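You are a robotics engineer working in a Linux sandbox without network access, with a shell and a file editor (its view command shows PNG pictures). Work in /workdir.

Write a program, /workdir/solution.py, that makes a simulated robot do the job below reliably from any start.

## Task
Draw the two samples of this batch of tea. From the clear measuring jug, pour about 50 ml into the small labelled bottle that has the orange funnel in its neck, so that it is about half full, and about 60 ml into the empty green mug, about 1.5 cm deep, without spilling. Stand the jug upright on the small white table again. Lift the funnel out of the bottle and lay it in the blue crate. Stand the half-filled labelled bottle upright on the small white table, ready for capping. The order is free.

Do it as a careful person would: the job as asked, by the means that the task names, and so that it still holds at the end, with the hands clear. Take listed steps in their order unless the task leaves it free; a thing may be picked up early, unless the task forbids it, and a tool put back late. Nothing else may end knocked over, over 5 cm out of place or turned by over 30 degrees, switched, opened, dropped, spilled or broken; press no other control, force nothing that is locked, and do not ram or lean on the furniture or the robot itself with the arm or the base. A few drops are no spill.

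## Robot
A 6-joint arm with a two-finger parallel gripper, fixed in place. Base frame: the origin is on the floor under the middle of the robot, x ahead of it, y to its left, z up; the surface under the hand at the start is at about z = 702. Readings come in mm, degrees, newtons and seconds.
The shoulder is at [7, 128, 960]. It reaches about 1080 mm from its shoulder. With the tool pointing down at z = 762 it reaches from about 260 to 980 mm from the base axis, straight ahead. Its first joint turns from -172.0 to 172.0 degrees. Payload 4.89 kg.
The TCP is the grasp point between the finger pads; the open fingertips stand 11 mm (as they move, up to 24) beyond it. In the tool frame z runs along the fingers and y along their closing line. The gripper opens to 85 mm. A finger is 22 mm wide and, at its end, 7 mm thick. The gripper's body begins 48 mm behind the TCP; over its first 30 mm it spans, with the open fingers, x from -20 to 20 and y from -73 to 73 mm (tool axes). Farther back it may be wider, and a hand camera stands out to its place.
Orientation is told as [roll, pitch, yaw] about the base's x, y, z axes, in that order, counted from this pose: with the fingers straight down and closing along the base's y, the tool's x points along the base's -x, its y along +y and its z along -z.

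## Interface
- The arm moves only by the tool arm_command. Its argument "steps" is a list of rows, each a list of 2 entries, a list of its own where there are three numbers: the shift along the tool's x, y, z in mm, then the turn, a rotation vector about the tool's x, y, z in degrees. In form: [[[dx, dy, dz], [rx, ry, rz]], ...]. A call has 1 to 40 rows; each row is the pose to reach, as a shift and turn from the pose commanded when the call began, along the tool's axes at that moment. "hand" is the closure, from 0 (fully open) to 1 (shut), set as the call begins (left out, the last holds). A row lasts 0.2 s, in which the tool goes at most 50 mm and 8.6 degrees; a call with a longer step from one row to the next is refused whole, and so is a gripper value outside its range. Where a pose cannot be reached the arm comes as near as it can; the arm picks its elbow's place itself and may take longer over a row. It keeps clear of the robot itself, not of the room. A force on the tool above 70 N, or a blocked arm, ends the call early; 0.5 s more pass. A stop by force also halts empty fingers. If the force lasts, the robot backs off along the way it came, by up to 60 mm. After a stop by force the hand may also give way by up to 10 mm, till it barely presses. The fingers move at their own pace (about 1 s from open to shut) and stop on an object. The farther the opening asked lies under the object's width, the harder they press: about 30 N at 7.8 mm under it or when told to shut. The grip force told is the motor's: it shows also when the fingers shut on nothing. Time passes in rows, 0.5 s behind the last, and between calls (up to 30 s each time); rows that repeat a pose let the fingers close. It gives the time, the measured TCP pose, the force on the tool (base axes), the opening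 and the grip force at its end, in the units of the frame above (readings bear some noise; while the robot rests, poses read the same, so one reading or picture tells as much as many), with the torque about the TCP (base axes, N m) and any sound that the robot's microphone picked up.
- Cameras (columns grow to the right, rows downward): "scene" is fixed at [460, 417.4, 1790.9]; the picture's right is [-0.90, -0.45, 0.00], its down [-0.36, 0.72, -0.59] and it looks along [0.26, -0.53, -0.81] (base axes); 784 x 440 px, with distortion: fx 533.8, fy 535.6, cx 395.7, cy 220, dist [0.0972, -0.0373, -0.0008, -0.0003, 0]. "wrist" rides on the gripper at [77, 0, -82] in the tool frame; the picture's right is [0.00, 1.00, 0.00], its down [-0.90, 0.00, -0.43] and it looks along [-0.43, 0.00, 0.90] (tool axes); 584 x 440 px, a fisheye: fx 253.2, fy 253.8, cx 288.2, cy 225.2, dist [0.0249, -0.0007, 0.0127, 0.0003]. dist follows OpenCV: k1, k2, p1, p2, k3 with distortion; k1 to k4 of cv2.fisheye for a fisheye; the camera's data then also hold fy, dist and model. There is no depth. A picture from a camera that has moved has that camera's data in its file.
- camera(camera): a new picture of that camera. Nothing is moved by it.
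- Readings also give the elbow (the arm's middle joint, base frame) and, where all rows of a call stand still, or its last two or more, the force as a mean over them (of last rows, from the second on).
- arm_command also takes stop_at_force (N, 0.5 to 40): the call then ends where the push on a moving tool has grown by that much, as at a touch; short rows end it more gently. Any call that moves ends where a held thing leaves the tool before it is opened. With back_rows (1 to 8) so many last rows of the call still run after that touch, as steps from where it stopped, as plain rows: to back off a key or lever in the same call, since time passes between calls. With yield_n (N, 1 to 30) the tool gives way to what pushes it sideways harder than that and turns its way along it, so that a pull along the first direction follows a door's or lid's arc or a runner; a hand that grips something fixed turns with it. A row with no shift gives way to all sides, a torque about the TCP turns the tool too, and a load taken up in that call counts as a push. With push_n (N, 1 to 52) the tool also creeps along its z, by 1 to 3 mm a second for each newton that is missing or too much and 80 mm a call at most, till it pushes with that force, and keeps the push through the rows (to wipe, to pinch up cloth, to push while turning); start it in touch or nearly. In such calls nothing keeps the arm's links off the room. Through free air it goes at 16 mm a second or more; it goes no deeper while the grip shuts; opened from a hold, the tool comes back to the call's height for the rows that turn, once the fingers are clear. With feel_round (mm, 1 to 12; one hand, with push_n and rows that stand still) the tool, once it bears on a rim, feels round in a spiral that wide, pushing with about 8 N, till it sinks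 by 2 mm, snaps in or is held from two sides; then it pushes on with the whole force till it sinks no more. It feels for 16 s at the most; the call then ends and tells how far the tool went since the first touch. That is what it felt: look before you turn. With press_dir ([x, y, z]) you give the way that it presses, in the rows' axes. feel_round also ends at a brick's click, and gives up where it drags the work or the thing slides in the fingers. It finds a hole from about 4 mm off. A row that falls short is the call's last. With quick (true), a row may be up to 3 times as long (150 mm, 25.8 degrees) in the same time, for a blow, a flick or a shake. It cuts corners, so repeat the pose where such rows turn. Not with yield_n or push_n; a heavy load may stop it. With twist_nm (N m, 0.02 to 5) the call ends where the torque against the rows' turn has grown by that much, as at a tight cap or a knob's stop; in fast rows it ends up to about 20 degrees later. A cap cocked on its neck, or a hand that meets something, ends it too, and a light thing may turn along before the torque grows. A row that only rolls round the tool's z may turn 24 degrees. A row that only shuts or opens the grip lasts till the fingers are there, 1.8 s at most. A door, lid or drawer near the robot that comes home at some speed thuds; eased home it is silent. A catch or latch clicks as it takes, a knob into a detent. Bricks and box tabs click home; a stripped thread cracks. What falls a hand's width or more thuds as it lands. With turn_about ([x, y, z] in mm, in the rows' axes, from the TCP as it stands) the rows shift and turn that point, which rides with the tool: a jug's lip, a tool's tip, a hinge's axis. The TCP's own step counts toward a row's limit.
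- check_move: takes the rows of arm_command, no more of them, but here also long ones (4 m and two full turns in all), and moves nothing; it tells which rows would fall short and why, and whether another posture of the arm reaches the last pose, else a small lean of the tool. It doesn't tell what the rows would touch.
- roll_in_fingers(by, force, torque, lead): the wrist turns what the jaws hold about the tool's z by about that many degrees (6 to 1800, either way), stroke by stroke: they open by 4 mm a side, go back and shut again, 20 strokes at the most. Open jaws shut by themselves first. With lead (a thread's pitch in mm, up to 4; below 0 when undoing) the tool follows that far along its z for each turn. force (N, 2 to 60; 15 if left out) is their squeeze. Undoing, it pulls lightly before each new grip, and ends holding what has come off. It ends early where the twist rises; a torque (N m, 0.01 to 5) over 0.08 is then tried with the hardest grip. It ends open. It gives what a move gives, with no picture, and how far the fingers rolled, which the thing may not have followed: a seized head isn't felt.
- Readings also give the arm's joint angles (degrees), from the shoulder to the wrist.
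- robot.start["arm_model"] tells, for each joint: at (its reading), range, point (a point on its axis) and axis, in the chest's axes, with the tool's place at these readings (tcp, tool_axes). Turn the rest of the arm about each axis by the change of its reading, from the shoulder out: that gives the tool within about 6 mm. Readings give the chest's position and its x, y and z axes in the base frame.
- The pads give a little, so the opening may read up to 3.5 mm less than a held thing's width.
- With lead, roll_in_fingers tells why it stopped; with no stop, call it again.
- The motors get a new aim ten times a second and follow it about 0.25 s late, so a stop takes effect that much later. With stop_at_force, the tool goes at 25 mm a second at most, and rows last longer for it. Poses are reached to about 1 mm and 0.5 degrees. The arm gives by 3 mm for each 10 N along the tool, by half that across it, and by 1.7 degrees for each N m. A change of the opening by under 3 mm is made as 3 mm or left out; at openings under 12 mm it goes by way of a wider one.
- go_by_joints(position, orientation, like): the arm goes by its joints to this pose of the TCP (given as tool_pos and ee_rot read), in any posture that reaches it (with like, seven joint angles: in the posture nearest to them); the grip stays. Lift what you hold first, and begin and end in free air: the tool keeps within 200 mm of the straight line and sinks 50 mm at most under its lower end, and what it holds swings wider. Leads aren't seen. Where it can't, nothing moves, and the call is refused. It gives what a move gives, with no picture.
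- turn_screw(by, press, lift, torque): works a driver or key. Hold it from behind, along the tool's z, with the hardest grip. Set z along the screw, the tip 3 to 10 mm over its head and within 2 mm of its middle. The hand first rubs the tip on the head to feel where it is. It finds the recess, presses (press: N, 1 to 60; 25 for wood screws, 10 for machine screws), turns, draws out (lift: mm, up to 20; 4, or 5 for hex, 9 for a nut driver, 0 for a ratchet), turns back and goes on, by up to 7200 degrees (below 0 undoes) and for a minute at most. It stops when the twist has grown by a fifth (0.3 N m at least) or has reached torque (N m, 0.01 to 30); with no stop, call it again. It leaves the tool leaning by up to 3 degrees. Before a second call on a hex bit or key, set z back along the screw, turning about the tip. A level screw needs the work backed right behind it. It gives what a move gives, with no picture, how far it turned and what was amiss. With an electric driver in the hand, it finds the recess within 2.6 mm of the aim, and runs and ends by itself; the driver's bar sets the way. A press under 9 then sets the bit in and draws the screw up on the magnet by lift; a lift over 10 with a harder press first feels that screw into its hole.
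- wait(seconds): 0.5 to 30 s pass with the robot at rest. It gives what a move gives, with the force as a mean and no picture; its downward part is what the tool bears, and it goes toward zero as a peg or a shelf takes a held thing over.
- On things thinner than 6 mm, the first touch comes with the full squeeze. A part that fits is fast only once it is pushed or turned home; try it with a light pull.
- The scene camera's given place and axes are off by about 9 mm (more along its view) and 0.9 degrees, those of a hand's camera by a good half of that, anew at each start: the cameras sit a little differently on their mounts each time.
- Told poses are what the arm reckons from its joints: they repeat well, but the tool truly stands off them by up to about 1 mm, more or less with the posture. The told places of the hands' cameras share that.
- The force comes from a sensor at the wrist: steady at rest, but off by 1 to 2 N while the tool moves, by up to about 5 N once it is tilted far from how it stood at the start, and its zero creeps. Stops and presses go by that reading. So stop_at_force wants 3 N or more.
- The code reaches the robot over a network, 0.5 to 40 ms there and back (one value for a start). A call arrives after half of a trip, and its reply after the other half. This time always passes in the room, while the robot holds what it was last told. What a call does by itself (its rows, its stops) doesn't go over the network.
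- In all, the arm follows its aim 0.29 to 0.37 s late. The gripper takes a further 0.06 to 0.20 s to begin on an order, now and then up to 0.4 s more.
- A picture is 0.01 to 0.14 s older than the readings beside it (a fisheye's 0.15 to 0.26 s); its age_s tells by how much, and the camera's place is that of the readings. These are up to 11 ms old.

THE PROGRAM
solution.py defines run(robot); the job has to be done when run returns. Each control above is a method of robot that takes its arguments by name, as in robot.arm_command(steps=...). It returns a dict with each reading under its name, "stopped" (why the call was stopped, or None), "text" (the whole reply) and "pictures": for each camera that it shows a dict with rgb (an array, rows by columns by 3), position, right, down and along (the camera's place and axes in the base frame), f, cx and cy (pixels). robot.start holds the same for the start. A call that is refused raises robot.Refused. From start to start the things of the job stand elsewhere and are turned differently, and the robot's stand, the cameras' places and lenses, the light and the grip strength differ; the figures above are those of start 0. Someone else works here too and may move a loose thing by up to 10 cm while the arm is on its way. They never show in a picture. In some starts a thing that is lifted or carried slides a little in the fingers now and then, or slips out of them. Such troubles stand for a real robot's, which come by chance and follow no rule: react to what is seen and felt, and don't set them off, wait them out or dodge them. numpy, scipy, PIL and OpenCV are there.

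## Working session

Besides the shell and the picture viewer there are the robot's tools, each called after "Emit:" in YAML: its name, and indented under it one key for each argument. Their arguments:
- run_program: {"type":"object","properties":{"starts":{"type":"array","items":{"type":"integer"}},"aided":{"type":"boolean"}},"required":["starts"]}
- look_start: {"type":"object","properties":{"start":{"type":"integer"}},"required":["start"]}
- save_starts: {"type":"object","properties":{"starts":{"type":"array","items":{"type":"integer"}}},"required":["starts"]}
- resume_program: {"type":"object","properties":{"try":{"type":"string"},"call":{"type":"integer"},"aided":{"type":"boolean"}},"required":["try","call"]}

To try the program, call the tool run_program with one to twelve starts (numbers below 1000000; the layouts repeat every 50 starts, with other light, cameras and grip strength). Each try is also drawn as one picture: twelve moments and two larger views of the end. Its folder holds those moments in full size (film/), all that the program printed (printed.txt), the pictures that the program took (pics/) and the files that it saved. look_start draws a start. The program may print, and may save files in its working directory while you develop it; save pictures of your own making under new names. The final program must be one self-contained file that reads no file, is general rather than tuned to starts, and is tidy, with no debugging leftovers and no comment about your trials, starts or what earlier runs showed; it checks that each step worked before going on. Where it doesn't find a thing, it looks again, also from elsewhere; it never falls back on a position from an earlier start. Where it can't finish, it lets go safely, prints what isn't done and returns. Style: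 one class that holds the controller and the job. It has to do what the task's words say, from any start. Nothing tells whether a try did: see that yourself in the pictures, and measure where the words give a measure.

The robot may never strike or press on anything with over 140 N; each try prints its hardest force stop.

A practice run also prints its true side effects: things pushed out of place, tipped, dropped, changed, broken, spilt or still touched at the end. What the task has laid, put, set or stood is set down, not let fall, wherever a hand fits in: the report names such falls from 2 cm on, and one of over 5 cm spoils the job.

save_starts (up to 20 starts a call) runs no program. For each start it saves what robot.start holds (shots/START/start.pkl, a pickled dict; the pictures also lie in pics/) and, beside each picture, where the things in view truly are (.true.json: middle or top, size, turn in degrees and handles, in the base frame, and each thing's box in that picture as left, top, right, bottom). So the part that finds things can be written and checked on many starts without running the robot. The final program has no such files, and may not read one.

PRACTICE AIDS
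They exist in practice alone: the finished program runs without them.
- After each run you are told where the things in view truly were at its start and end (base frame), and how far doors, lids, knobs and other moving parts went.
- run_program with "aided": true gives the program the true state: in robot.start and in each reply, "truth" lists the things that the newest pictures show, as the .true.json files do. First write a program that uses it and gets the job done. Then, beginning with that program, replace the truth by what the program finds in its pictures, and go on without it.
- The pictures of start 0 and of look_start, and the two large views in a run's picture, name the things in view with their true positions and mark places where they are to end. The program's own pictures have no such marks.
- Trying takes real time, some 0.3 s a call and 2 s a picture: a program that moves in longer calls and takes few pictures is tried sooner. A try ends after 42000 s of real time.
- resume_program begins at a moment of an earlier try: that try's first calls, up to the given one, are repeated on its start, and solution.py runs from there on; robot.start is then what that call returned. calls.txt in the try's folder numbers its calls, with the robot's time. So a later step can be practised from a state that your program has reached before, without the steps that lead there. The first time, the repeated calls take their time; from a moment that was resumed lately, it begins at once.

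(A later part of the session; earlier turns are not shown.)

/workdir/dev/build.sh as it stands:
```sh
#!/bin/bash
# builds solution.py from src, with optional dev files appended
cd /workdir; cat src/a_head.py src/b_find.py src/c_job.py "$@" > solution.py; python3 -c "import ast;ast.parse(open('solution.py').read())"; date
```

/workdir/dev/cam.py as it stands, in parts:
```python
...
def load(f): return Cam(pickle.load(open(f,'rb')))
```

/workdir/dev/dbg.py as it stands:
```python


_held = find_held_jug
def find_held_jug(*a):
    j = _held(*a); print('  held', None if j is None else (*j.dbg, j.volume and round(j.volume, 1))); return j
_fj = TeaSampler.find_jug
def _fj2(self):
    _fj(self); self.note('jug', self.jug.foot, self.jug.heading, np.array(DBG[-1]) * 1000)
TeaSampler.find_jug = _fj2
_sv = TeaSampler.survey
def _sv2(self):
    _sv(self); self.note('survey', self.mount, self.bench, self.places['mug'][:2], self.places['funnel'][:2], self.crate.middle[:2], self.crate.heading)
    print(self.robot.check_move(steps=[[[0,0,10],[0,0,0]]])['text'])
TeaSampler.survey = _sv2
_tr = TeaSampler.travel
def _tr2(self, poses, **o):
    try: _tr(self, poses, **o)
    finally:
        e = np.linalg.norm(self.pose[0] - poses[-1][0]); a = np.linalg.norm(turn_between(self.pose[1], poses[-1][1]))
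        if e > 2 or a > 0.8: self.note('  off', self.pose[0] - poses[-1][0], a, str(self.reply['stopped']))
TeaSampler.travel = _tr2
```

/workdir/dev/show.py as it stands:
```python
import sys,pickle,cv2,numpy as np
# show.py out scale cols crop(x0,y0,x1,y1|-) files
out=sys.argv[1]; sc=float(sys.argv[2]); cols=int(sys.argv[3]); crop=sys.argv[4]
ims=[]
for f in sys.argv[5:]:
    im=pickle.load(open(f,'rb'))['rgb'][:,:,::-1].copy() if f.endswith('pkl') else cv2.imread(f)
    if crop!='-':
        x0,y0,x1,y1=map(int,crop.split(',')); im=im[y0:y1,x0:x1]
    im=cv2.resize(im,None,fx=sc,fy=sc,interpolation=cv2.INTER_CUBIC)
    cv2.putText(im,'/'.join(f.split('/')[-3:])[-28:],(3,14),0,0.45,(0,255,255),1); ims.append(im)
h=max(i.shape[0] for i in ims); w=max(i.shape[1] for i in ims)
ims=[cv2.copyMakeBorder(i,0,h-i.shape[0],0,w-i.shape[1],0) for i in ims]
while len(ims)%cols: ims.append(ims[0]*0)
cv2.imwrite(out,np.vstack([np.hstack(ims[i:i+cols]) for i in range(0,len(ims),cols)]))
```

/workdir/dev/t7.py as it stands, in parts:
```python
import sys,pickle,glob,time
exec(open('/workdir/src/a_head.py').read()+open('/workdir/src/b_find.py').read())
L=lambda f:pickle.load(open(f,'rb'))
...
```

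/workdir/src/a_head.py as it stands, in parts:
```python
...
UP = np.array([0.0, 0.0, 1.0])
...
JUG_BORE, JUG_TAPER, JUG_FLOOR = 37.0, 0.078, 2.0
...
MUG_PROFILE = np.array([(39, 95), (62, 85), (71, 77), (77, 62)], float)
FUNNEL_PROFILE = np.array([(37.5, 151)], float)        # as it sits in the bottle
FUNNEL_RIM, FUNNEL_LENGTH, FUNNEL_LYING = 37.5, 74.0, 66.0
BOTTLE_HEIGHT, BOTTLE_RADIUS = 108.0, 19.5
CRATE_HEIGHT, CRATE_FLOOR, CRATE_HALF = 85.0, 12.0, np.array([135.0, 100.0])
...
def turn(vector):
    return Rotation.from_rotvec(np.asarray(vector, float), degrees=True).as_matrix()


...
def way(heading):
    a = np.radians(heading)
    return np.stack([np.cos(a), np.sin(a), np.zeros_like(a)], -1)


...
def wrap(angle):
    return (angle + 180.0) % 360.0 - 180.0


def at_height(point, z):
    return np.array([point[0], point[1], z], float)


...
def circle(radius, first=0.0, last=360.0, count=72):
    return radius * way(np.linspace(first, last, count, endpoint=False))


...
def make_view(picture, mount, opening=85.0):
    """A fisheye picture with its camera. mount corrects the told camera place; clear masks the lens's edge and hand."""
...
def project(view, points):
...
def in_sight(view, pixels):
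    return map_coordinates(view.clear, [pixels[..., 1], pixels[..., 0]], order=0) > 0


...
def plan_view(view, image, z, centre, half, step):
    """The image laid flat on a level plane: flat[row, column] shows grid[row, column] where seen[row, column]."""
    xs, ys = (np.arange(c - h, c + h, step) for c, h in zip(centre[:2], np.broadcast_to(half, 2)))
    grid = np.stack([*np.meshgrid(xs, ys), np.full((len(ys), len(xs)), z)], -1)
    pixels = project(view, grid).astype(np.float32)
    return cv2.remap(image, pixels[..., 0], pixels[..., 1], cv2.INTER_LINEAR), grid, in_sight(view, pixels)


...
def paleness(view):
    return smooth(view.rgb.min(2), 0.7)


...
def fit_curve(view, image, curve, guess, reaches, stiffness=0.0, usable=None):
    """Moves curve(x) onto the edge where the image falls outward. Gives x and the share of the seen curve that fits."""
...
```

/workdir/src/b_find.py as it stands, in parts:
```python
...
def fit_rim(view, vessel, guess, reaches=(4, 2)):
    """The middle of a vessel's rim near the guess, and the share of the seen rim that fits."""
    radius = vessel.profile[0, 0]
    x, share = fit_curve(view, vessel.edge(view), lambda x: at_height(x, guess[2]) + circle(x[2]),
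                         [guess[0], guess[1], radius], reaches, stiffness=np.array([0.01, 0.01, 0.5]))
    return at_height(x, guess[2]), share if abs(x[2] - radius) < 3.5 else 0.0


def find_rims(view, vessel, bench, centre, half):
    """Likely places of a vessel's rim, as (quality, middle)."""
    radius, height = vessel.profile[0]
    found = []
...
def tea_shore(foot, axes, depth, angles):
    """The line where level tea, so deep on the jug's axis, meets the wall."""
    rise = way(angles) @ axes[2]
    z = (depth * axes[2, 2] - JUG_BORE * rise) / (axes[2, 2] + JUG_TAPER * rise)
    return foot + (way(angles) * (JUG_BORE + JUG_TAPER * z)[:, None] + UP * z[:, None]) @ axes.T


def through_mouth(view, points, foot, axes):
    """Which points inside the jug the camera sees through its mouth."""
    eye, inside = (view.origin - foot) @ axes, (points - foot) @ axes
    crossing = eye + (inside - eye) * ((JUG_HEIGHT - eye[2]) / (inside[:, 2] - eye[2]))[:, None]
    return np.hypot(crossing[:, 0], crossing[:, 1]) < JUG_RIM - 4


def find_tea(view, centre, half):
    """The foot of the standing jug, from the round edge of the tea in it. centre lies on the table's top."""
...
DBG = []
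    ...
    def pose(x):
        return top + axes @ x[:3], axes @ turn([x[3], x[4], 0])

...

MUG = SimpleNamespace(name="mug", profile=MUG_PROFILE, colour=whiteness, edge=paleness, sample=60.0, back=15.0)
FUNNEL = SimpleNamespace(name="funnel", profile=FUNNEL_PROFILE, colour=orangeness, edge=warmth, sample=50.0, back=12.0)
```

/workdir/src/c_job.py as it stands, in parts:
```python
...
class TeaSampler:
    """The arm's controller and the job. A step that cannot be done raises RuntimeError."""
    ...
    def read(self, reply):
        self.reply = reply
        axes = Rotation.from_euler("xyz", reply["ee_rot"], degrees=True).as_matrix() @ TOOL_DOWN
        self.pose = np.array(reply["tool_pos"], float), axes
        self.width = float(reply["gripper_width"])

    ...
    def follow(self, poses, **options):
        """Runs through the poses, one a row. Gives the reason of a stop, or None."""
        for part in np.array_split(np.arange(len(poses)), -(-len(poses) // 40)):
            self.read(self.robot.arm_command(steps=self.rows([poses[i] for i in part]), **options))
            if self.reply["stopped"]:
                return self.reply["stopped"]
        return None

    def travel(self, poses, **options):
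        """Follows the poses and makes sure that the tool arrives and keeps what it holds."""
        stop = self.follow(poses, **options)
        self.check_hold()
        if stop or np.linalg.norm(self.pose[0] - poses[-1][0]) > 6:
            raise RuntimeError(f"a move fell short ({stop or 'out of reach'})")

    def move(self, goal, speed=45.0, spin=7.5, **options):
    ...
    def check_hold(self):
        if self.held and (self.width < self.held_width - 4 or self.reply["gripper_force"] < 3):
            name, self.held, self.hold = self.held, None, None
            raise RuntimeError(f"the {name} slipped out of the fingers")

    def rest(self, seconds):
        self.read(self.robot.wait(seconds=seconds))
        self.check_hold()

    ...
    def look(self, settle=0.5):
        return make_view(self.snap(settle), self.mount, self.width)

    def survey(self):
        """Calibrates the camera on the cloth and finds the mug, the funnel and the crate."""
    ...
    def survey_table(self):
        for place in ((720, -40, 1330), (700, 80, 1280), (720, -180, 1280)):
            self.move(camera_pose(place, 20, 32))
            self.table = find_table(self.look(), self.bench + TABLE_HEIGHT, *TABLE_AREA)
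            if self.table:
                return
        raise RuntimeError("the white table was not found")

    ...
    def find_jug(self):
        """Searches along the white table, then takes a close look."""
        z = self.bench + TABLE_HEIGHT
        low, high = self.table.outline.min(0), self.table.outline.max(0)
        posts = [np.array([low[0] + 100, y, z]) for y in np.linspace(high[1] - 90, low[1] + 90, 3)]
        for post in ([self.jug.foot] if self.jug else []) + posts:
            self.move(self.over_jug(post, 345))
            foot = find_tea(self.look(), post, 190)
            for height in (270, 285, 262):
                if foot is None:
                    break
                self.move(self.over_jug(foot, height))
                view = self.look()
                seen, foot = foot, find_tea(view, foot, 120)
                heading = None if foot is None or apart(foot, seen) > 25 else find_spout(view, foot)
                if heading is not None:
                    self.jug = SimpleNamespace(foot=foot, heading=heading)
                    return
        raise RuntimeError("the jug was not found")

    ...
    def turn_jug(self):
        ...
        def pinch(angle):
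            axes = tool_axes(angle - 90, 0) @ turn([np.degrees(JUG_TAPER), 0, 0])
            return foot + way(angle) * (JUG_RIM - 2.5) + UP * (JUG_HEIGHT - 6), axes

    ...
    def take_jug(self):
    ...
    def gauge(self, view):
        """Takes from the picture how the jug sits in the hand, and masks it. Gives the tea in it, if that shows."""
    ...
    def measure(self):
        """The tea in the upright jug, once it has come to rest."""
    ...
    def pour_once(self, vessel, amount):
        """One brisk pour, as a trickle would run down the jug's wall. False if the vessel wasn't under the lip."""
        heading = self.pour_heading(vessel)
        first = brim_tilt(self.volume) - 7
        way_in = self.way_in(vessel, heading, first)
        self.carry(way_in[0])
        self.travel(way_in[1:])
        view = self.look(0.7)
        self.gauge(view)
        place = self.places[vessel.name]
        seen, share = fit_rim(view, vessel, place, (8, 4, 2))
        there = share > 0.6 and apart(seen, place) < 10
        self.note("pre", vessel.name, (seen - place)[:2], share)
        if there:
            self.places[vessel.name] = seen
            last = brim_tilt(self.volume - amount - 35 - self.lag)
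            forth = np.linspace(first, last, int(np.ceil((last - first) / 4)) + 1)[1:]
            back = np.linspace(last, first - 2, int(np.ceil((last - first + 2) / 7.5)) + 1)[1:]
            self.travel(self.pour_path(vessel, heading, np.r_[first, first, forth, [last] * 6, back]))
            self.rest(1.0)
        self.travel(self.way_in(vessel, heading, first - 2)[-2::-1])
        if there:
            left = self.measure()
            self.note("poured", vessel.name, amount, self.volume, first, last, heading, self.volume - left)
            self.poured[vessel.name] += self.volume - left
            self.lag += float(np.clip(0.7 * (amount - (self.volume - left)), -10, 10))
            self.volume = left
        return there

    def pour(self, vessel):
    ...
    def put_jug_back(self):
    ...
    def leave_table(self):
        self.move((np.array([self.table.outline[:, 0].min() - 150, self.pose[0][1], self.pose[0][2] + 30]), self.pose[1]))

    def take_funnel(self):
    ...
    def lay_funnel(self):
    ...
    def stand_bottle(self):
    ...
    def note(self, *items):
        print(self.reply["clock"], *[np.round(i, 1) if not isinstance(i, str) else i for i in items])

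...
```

View /workdir/pics/a.png

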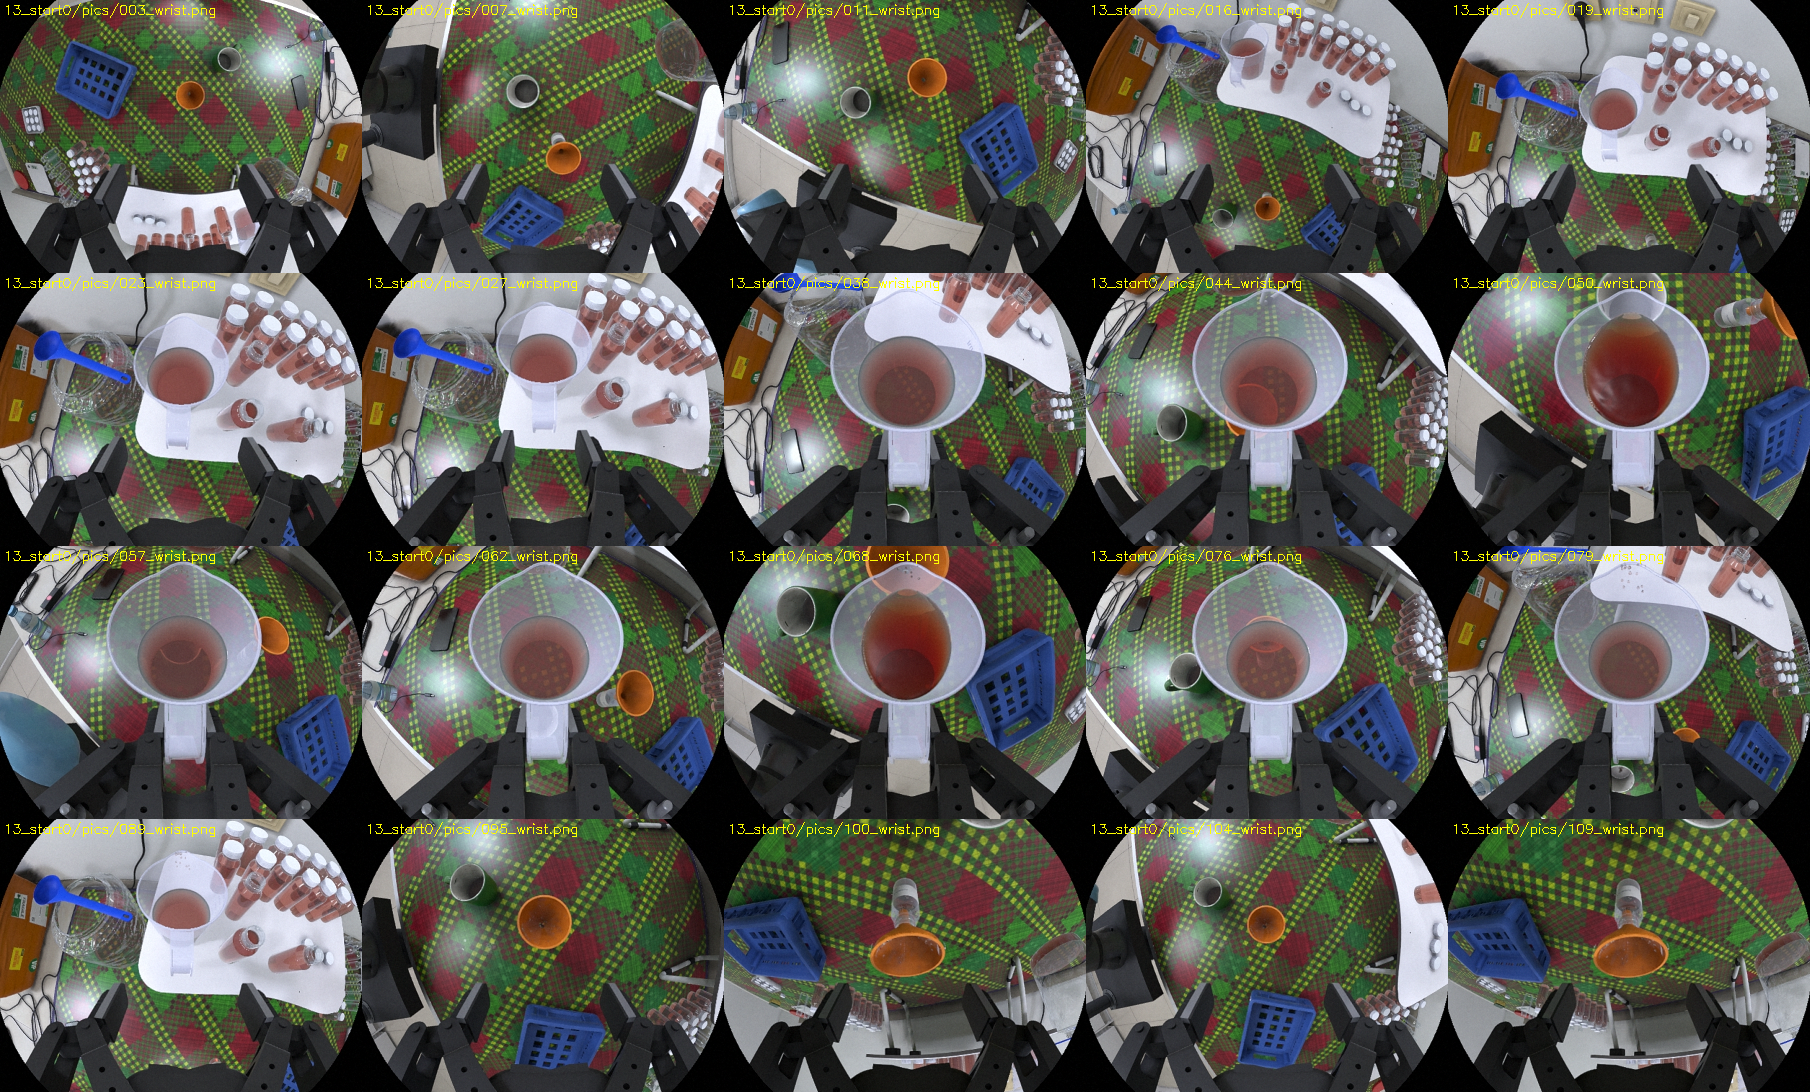

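```bash
cd /workdir && python3 - <<'EOF'
import cv2,numpy as np
d='runs/013_start0/'
def c(f,x0,y0,w,h,s): return cv2.resize(cv2.imread(d+f)[y0:y0+h,x0:x0+w],None,fx=s,fy=s,interpolation=cv2.INTER_CUBIC)
ims=[c('pics/050_wrist.png',420,0,160,160,3),c('pics/100_wrist.png',212,90,160,160,3),c('pics/095_wrist.png',110,60,160,160,3),c('pics/095_wrist.png',215,90,160,160,3)]
cv2.imwrite('pics/a.png',np.hstack(ims))
EOF
ls runs/013_start0/film; tail -45 runs/013_start0/calls.txt | head -22 | tr '\n' ';'
```

```text
00_0s.png
01_13s.png
02_24s.png
03_36s.png
04_46s.png
05_59s.png
06_78s.png
07_89s.png
08_103s.png
09_119s.png
10_138s.png
11_148s.png
61 89.0 s camera;62 92.9 s arm_command;63 93.9 s wait;64 93.9 s camera;65 97.5 s arm_command;66 99.5 s arm_command;67 101.5 s arm_command;68 103.3 s arm_command;69 105.3 s arm_command;70 107.5 s arm_command;71 108.5 s wait;72 108.5 s camera;73 110.7 s arm_command;74 110.7 s check_move;75 113.7 s arm_command;76 114.7 s wait;77 114.7 s camera;78 114.7 s check_move;79 118.5 s arm_command;80 119.5 s wait;81 119.5 s camera;82 119.6 s check_move;
```

View /workdir/pics/a.png

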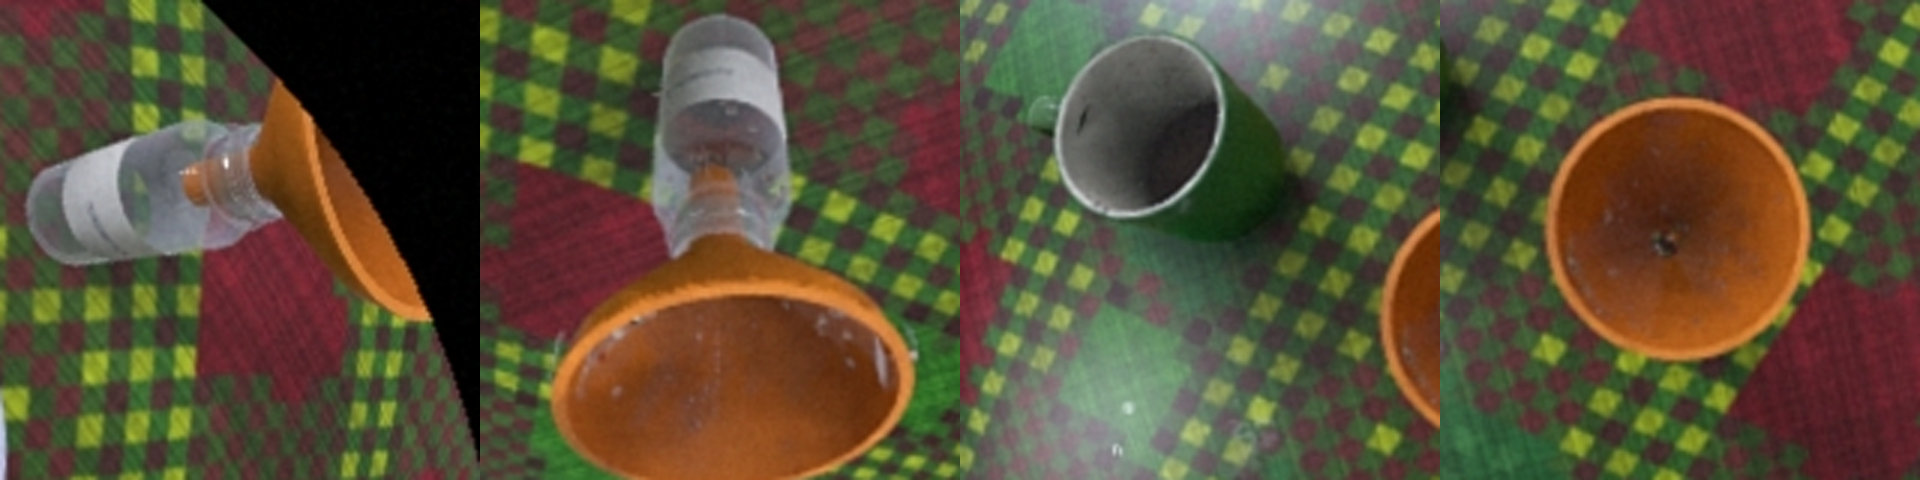

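```bash
cd /workdir
python3 - <<'EOF'
s=open('src/b_find.py').read()
s=s.replace('''    radius = vessel.profile[0, 0]
    x, share = fit_curve(view, vessel.edge(view), lambda x: at_height(x, guess[2]) + circle(x[2]),
                         [guess[0], guess[1], radius], reaches, stiffness=np.array([0.01, 0.01, 0.5]))
''','''    radius = vessel.profile[0, 0]

    def on_outline(points):
        wall = circle(np.cos(np.radians(vessel.flare))) - UP * np.sin(np.radians(vessel.flare))
        return in_sight(view, project(view, points)) & ((wall * (view.origin - points)).sum(1) < 0)

    x, share = fit_curve(view, vessel.edge(view), lambda x: at_height(x, guess[2]) + circle(x[2]),
                         [guess[0], guess[1], radius], reaches, np.array([0.01, 0.01, 0.5]), on_outline)
''')
s=s.replace('''MUG = SimpleNamespace(name="mug", profile=MUG_PROFILE, colour=whiteness, edge=paleness, sample=60.0, back=15.0)
FUNNEL = SimpleNamespace(name="funnel", profile=FUNNEL_PROFILE, colour=orangeness, edge=warmth, sample=50.0, back=12.0)''',
'''# flare: slope of the wall that has the rim's colour; back: how far the lip stays behind the middle in a pour.
MUG = SimpleNamespace(name="mug", profile=MUG_PROFILE, colour=whiteness, edge=paleness, flare=90.0,
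                      sample=60.0, back=15.0)
FUNNEL = SimpleNamespace(name="funnel", profile=FUNNEL_PROFILE, colour=orangeness, edge=warmth, flare=30.0,
                         sample=50.0, back=12.0)''')
open('src/b_find.py','w').write(s)
s=open('src/c_job.py').read()
s=s.replace("turn([np.degrees(JUG_TAPER), 0, 0])","turn([-np.degrees(JUG_TAPER), 0, 0])")
s=s.replace('''        stop = self.follow(poses, **options)
        self.check_hold()
        if stop or''','''        stop = self.follow(poses, **options)
        self.check_hold()
        if not stop and np.linalg.norm(self.pose[0] - poses[-1][0]) > 3:
            self.rest(0.6)
        if stop or''')
s=s.replace('''                    view = self.look()
                    self.gauge(view)
                    found''','''                    view = self.look(1.0)
                    self.volume = self.gauge(view) or self.volume
                    found''')
s=s.replace("amount - 35 - self.lag","amount - 40 - self.lag")
open('src/c_job.py','w').write(s)
EOF
cat > dev/x_second.py <<'EOF'


def run(robot):
    s = TeaSampler(robot); s.survey(); s.survey_table()
    s.find_jug()
    if abs(wrap(s.jug.heading)) > 90:
        s.take_jug(); s.measure(); s.put_jug_back()
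    s.leave_table(); s.take_funnel(); s.note('width', s.width, s.reply['gripper_force']); s.lay_funnel(); s.stand_bottle()
EOF
dev/build.sh dev/dbg.py dev/x_second.py
```

```text
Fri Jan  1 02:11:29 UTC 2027
```

Emit:
run_program:
  starts: [17,2]

```text
start 17: the program crashed; ended at 160 s after 107 calls; force stops 0; side effects: none; picture: runs/014_start17/film.png
truly, at the start (base frame, mm): measuring jug middle [874.0, 146.0, 1009.0], turned 179.0 degrees; labelled sample bottle middle [570.0, -50.0, 756.0], turned -90.0 degrees; tasting mug middle [342.0, -18.0, 749.0], turned -108.0 degrees; white lap table top [965.0, -50.0, 949.0], turned -90.0 degrees; small orange funnel middle [570.0, -50.0, 815.0], turned -90.0 degrees; crate top [515.0, -359.0, 714.0], turned 7.0 degrees
truly, at the end (base frame, mm): measuring jug middle [840.0, 138.0, 1009.0], turned 18.0 degrees; labelled sample bottle middle [570.0, -50.0, 756.0], turned -90.0 degrees; tasting mug middle [342.0, -18.0, 749.0], turned -108.0 degrees; white lap table top [965.0, -50.0, 949.0], turned -90.0 degrees; small orange funnel middle [513.0, -324.0, 735.0], turned -166.0 degrees; crate top [515.0, -359.0, 714.0], turned 7.0 degrees; bottle crate middle [515.0, -359.0, 745.0], turned 7.0 degrees
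12.8 survey [ 4.2 -0.8  0.7  0.1  0.7 -0. ] 702.0 [347.4  -1.7] [569.9 -50.8] [ 515. -350.] 6.0
every row is in reach
25.5 jug [857.1 145.3 949. ] 180.0 [19.9  2.9]
30.5 jug [856.9 145.1 949. ] 179.9 [20.   3.4]
58.3 jug [855.3 143.2 949. ] 276.1 [6.7 3.4]
87.3 jug [852.9 141.5 949. ] 18.0 [12.   2.8]
  held (array([-0.2, -0.5, -0.9, -0.1, -0.4]), 0.78, 0.98, np.float64(371.1))
  held (array([-0.3, -0. ,  0.1,  0.2,  0.1]), 0.78, 1.0, np.float64(370.3))
114.5 jug down -0.8
126.8   off [-1.2 -0.1  1.7] 0.3 None
132.9 funnel [1.3 1.5] 0.9
139.5 width 72.7 6.7
149.3 funnel down 4.9
160.4   off [ 11.5 -33.3   5.7] 9.5 None
Traceback (most recent call last):
  File "solution.py", line 1067, in run
    s.leave_table(); s.take_funnel(); s.note('width', s.width, s.reply['gripper_force']); s.lay_funnel(); s.stand_bottle()
                                                                                                          ~~~~~~~~~~~~~~^^
  File "solution.py", line 999, in stand_bottle
    self.move(camera_pose(foot - way(heading) * 170 + UP * 290, heading, 45))
    ~~~~~~~~~^^^^^^^^^^^^^^^^^^^^^^^^^^^^^^^^^^^^^^^^^^^^^^^^^^^^^^^^^^^^^^^^
  File "solution.py", line 599, in move
    self.travel(self.line(self.pose, goal, speed, spin), **options)
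    ~~~~~~~~~~~^^^^^^^^^^^^^^^^^^^^^^^^^^^^^^^^^^^^^^^^^^^^^^^^^^^^
  File "solution.py", line 1055, in _tr2
    try: _tr(self, poses, **o)
         ~~~^^^^^^^^^^^^^^^^^^
  File "solution.py", line 596, in travel
    raise RuntimeError(f"a move fell short ({stop or 'out of reach'})")
RuntimeError: a move fell short (out of reach)

start 2: the program ran to its end; ended at 94 s after 65 calls; force stops 0; side effects: none; picture: runs/014_start2/film.png
truly, at the start (base frame, mm): measuring jug middle [907.0, 131.0, 1009.0], turned 10.0 degrees; labelled sample bottle middle [570.0, -50.0, 756.0], turned -90.0 degrees; tasting mug middle [306.0, 158.0, 749.0], turned 54.0 degrees; white lap table top [965.0, -50.0, 949.0], turned -90.0 degrees; small orange funnel middle [570.0, -50.0, 815.0], turned -90.0 degrees; crate top [368.0, -170.0, 714.0], turned 70.0 degrees
truly, at the end (base frame, mm): measuring jug middle [907.0, 130.0, 1009.0], turned 10.0 degrees; labelled sample bottle middle [852.0, -232.0, 1003.0], turned 120.0 degrees; tasting mug middle [306.0, 158.0, 749.0], turned 54.0 degrees; white lap table top [967.0, -50.0, 949.0], turned -90.0 degrees; small orange funnel middle [347.0, -159.0, 735.0], turned -103.0 degrees; crate top [368.0, -170.0, 714.0], turned 70.0 degrees; white screw cap middle [931.0, -210.0, 956.0], turned -30.0 degrees; white screw cap middle [930.0, -171.0, 956.0], turned 120.0 degrees; open tea bottle middle [892.0, -56.0, 1003.0], turned 50.0 degrees; white screw cap middle [944.0, -137.0, 956.0], turned -90.0 degrees; white screw cap middle [1027.0, -157.0, 1053.0], turned 145.0 degrees; white screw cap middle [1041.0, -210.0, 1053.0], turned -168.0 degrees; white screw cap middle [1026.0, -112.0, 1053.0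], turned 98.0 degrees; small tea bottle middle [1027.0, -157.0, 1003.0], turned 145.0 degrees; small tea bottle middle [1041.0, -210.0, 1003.0], turned -168.0 degrees; small tea bottle middle [1026.0, -112.0, 1003.0], turned 98.0 degrees
truly, parts that move: right table leg turns from 0 (shut) to 99 (open) degrees: -0 at the start, -0 to -0 on the way, -0 at the end; left table leg turns from 0 (shut) to 99 (open) degrees: -0 at the start, -0 to -0 on the way, -0 at the end
12.6 survey [ 0.8 -3.6  0.6 -0.  -0.3 -0.4] 702.0 [295.5 144.1] [570.9 -50.7] [ 370. -170.] 69.0
every row is in reach
24.8 jug [922.6 132.8 949. ] 9.8 [17.8  1.6]
36.0 funnel [1.4 0.3] 1.0
42.6 width 72.8 5.6
51.8 funnel down 3.2
61.0   off [-0.5  1.   0.6] 1.0 None
63.7   off [ 0.1 -0.9  1.8] 1.2 None
84.2   off [-0.4 -1.6 -1.2] 0.5 None
88.6 bottle down [ 852. -232.  949.] -0.4
```

View /workdir/runs/014_start2/film.png

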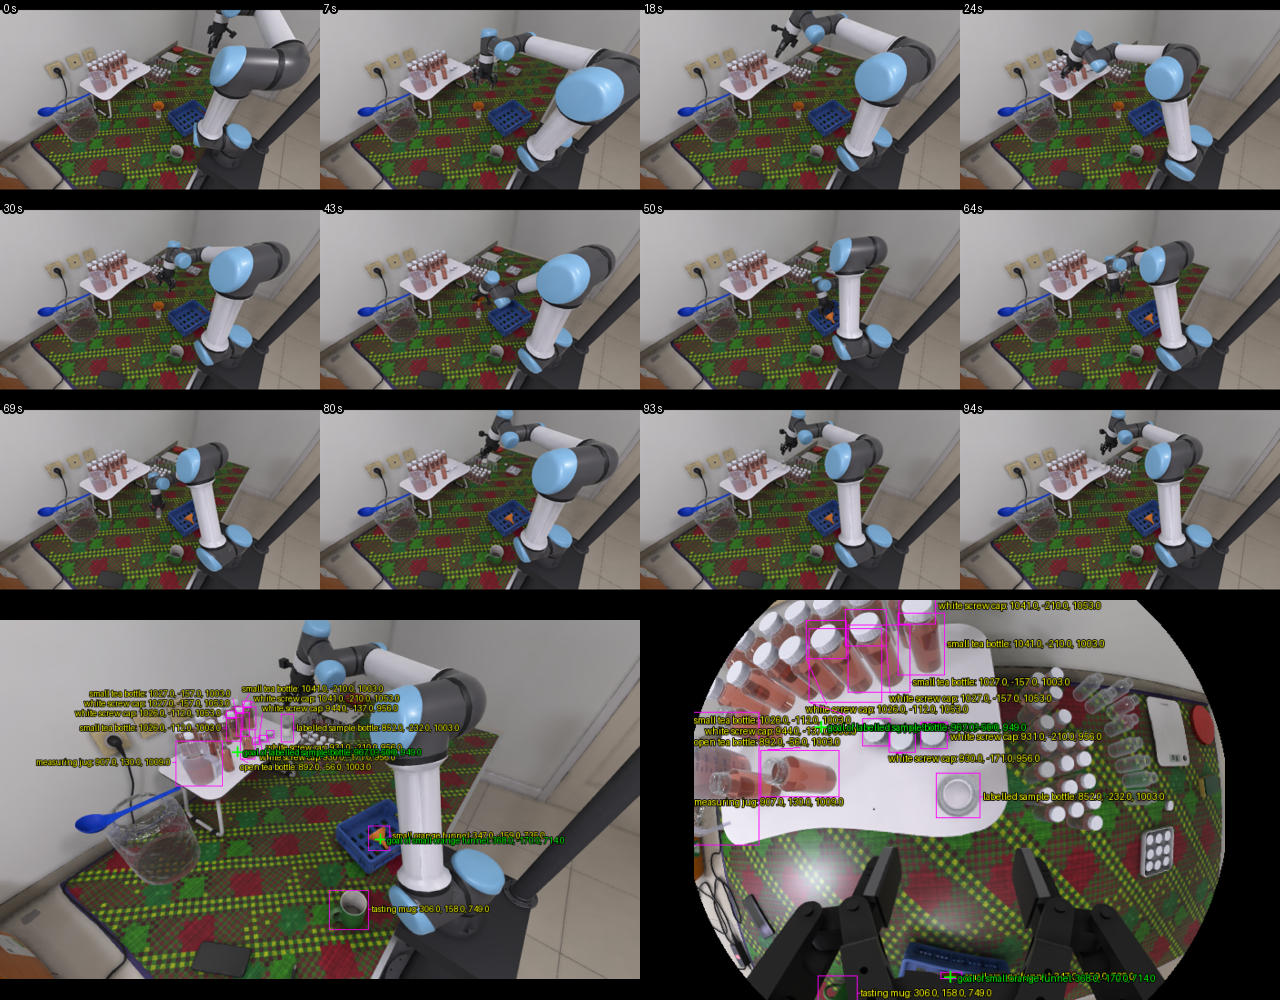

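```bash
cd /workdir && python3 dev/show.py pics/a.png 0.68 5 - $(ls runs/014_start2/pics/*wrist.png | tail -10) $(ls runs/014_start17/pics/*wrist.png | sed -n '9,13p'); tail -32 runs/014_start2/calls.txt | tr '\n' ';'
```

```text
34 46.6 s wait;35 46.7 s camera;36 49.5 s arm_command;37 51.8 s arm_command;38 52.8 s wait;39 52.8 s camera;40 54.5 s arm_command;41 57.3 s arm_command;42 58.3 s wait;43 58.3 s camera;44 58.3 s check_move;45 61.0 s arm_command;46 62.0 s wait;47 62.0 s camera;48 63.7 s arm_command;49 64.7 s wait;50 64.7 s camera;51 67.2 s arm_command;52 69.4 s arm_command;53 70.4 s wait;54 70.4 s camera;55 73.1 s arm_command;56 80.3 s arm_command;57 81.3 s wait;58 81.4 s camera;59 84.2 s arm_command;60 86.3 s arm_command;61 88.6 s arm_command;62 90.6 s arm_command;63 93.1 s arm_command;64 94.1 s wait;65 94.1 s camera;
```

View /workdir/pics/a.png

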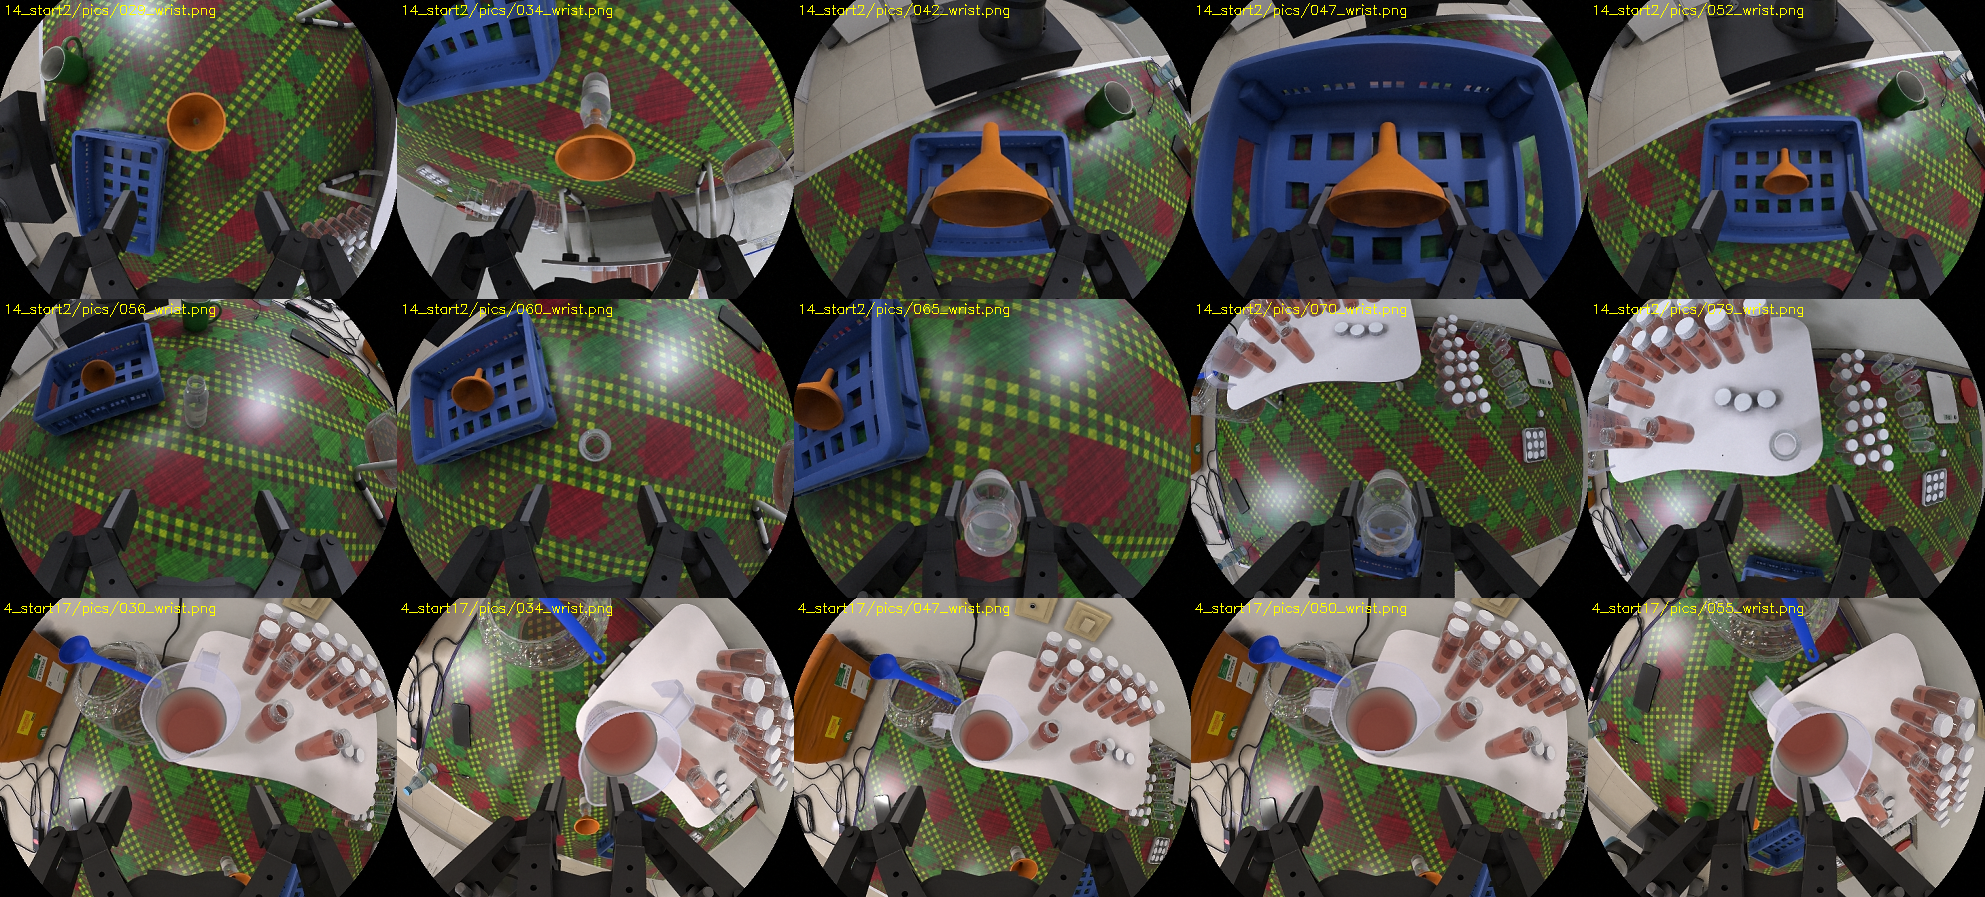

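```bash
cd /workdir && cat > dev/off.py <<'EOF'
import sys,pickle,glob,time,json
exec(open('/workdir/src/a_head.py').read()+open('/workdir/src/b_find.py').read())
np.set_printoptions(precision=1,suppress=True)
L=lambda f:pickle.load(open(f,'rb'))
def pic(f):
    p=json.load(open(f.replace('.png','.json'))); p['rgb']=cv2.imread(f)[:,:,::-1].copy(); return p
def pics(run): return sorted(glob.glob(f'/workdir/runs/{run}/pics/*wrist.png'))
def mount(run):
    t=open(f'/workdir/runs/{run}/printed.txt').read(); m=re.search(r'survey \[([^\]]*)\]',t); return np.array(m.group(1).split(),float)
def tr(p,n):
    for t in p['truth']:
        if t['name']==n: return t
EOF
cat >> src/b_find.py <<'EOF'


def find_bottle(view, centre, half, image):
    """The foot of the bare, upright bottle in a slanting view, where its outline stands out of the image."""
    heights, arc = np.linspace(8, 84, 9), np.linspace(-60, 60, 7)
    normals = way(np.r_[[90] * 9, [-90] * 9, arc, arc + 180])
    radii = np.r_[[BOTTLE_RADIUS] * 18, [BOTTLE_RADIUS - 1] * 7, [BOTTLE_NECK] * 7][:, None]
    levels = UP * np.r_[heights, heights, [2] * 7, [BOTTLE_HEIGHT] * 7][:, None]
    best = (0.0, None)
    for half, step in ((half, 2.0), (3.0, 0.5)):
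        feet = plan_view(view, image, centre[2], centre, half, step)[1].reshape(-1, 1, 3)
        toward = np.arctan2(view.origin[1] - feet[..., 1], view.origin[0] - feet[..., 0])
        out = way(np.degrees(toward + np.arctan2(normals[:, 1], normals[:, 0])))
        inside, outside = (project(view, feet + levels + out * (radii + d)) for d in (-2.5, 3.0))
        contrast = np.clip(sample(image, inside) - sample(image, outside), -0.3, 0.3) / 0.3 * in_sight(view, outside)
        sides = np.minimum(contrast[:, :9].mean(1), contrast[:, 9:18].mean(1))
        score = 0.5 * sides + 0.5 * contrast[:, 18:].mean(1)
        best = (float(score.max()), feet[score.argmax(), 0], score.reshape(-1), feet[:, 0])
        if step > 1: DBG.append((best[0], score[np.linalg.norm(feet[:, 0] - best[1], axis=1) > 25].max()))
        centre = best[1]
    return best[1] if best[0] > 0.4 else None
EOF
sed -i 's/^BOTTLE_HEIGHT, BOTTLE_RADIUS = 108.0, 19.5/BOTTLE_HEIGHT, BOTTLE_RADIUS, BOTTLE_NECK = 108.0, 19.5, 13.5/' src/a_head.py
cat > dev/t8.py <<'EOF'
exec(open('/workdir/dev/off.py').read())
M=L('/workdir/dev/mounts.pkl'); o=''
for d in sorted(M):
    v=make_view(L(d+'/jug2.pkl'),M[d]); k=find_tea(v,at_height([930,-30],949),(160,350))
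    x,s=fit_curve(v,-paleness(v),lambda x:tea_shore(at_height(x,949),np.eye(3),x[2],np.arange(0.,360,4)),[k[0],k[1],72],(6,3,2),usable=lambda P:through_mouth(v,P,k,np.eye(3)))
    o+=f' {d[-4:]}:{x[2]:.1f}'
print(o)
r='014_start2'; m=mount(r); ims=[]
for n,T,sg in (('056',(570,-50,702),1),('060',(570,-50,702),1),('079',(852,-232,949),-1)):
    v=make_view(pic(f'/workdir/runs/{r}/pics/{n}_wrist.png'),m); T=np.array(T,float); t=time.time()
    k=find_bottle(v,T+[20,10,0],110,sg*np.log(paleness(v)+15)); print(n,None if k is None else k-T,np.round(DBG[-1],2).tolist(),time.time()-t)
    im=cv2.resize(v.rgb[:,:,::-1],None,fx=5,fy=5,interpolation=cv2.INTER_CUBIC)
    for z,rr in ((1,18.5),(88,19.5),(108,13.5)):
        for p in project(v,T+circle(rr,count=16)+UP*z): cv2.circle(im,tuple(int(a) for a in (p*5+2).round()),1,(0,255,255),-1)
    c=(project(v,T+UP*60)*5).astype(int); ims.append(im[c[1]-280:c[1]+280,c[0]-220:c[0]+220])
cv2.imwrite('/workdir/pics/a.png',np.hstack(ims))
EOF
python3 dev/t8.py
```

```text
 1038:77.2 rt11:77.8 rt15:78.0 rt17:77.8 rt25:78.3 rt26:77.3 rt27:78.9 rt33:77.9 rt36:78.9 art5:76.8 art7:79.1 art8:78.5
056 [ 2.  -2.5  0. ] [0.82, 0.35] 0.16894006729125977
060 [-2.5  2.5  0. ] [0.5, 0.37] 0.16877031326293945
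079 [68.  19.5  0. ] [0.41, 0.4] 0.14571785926818848
```

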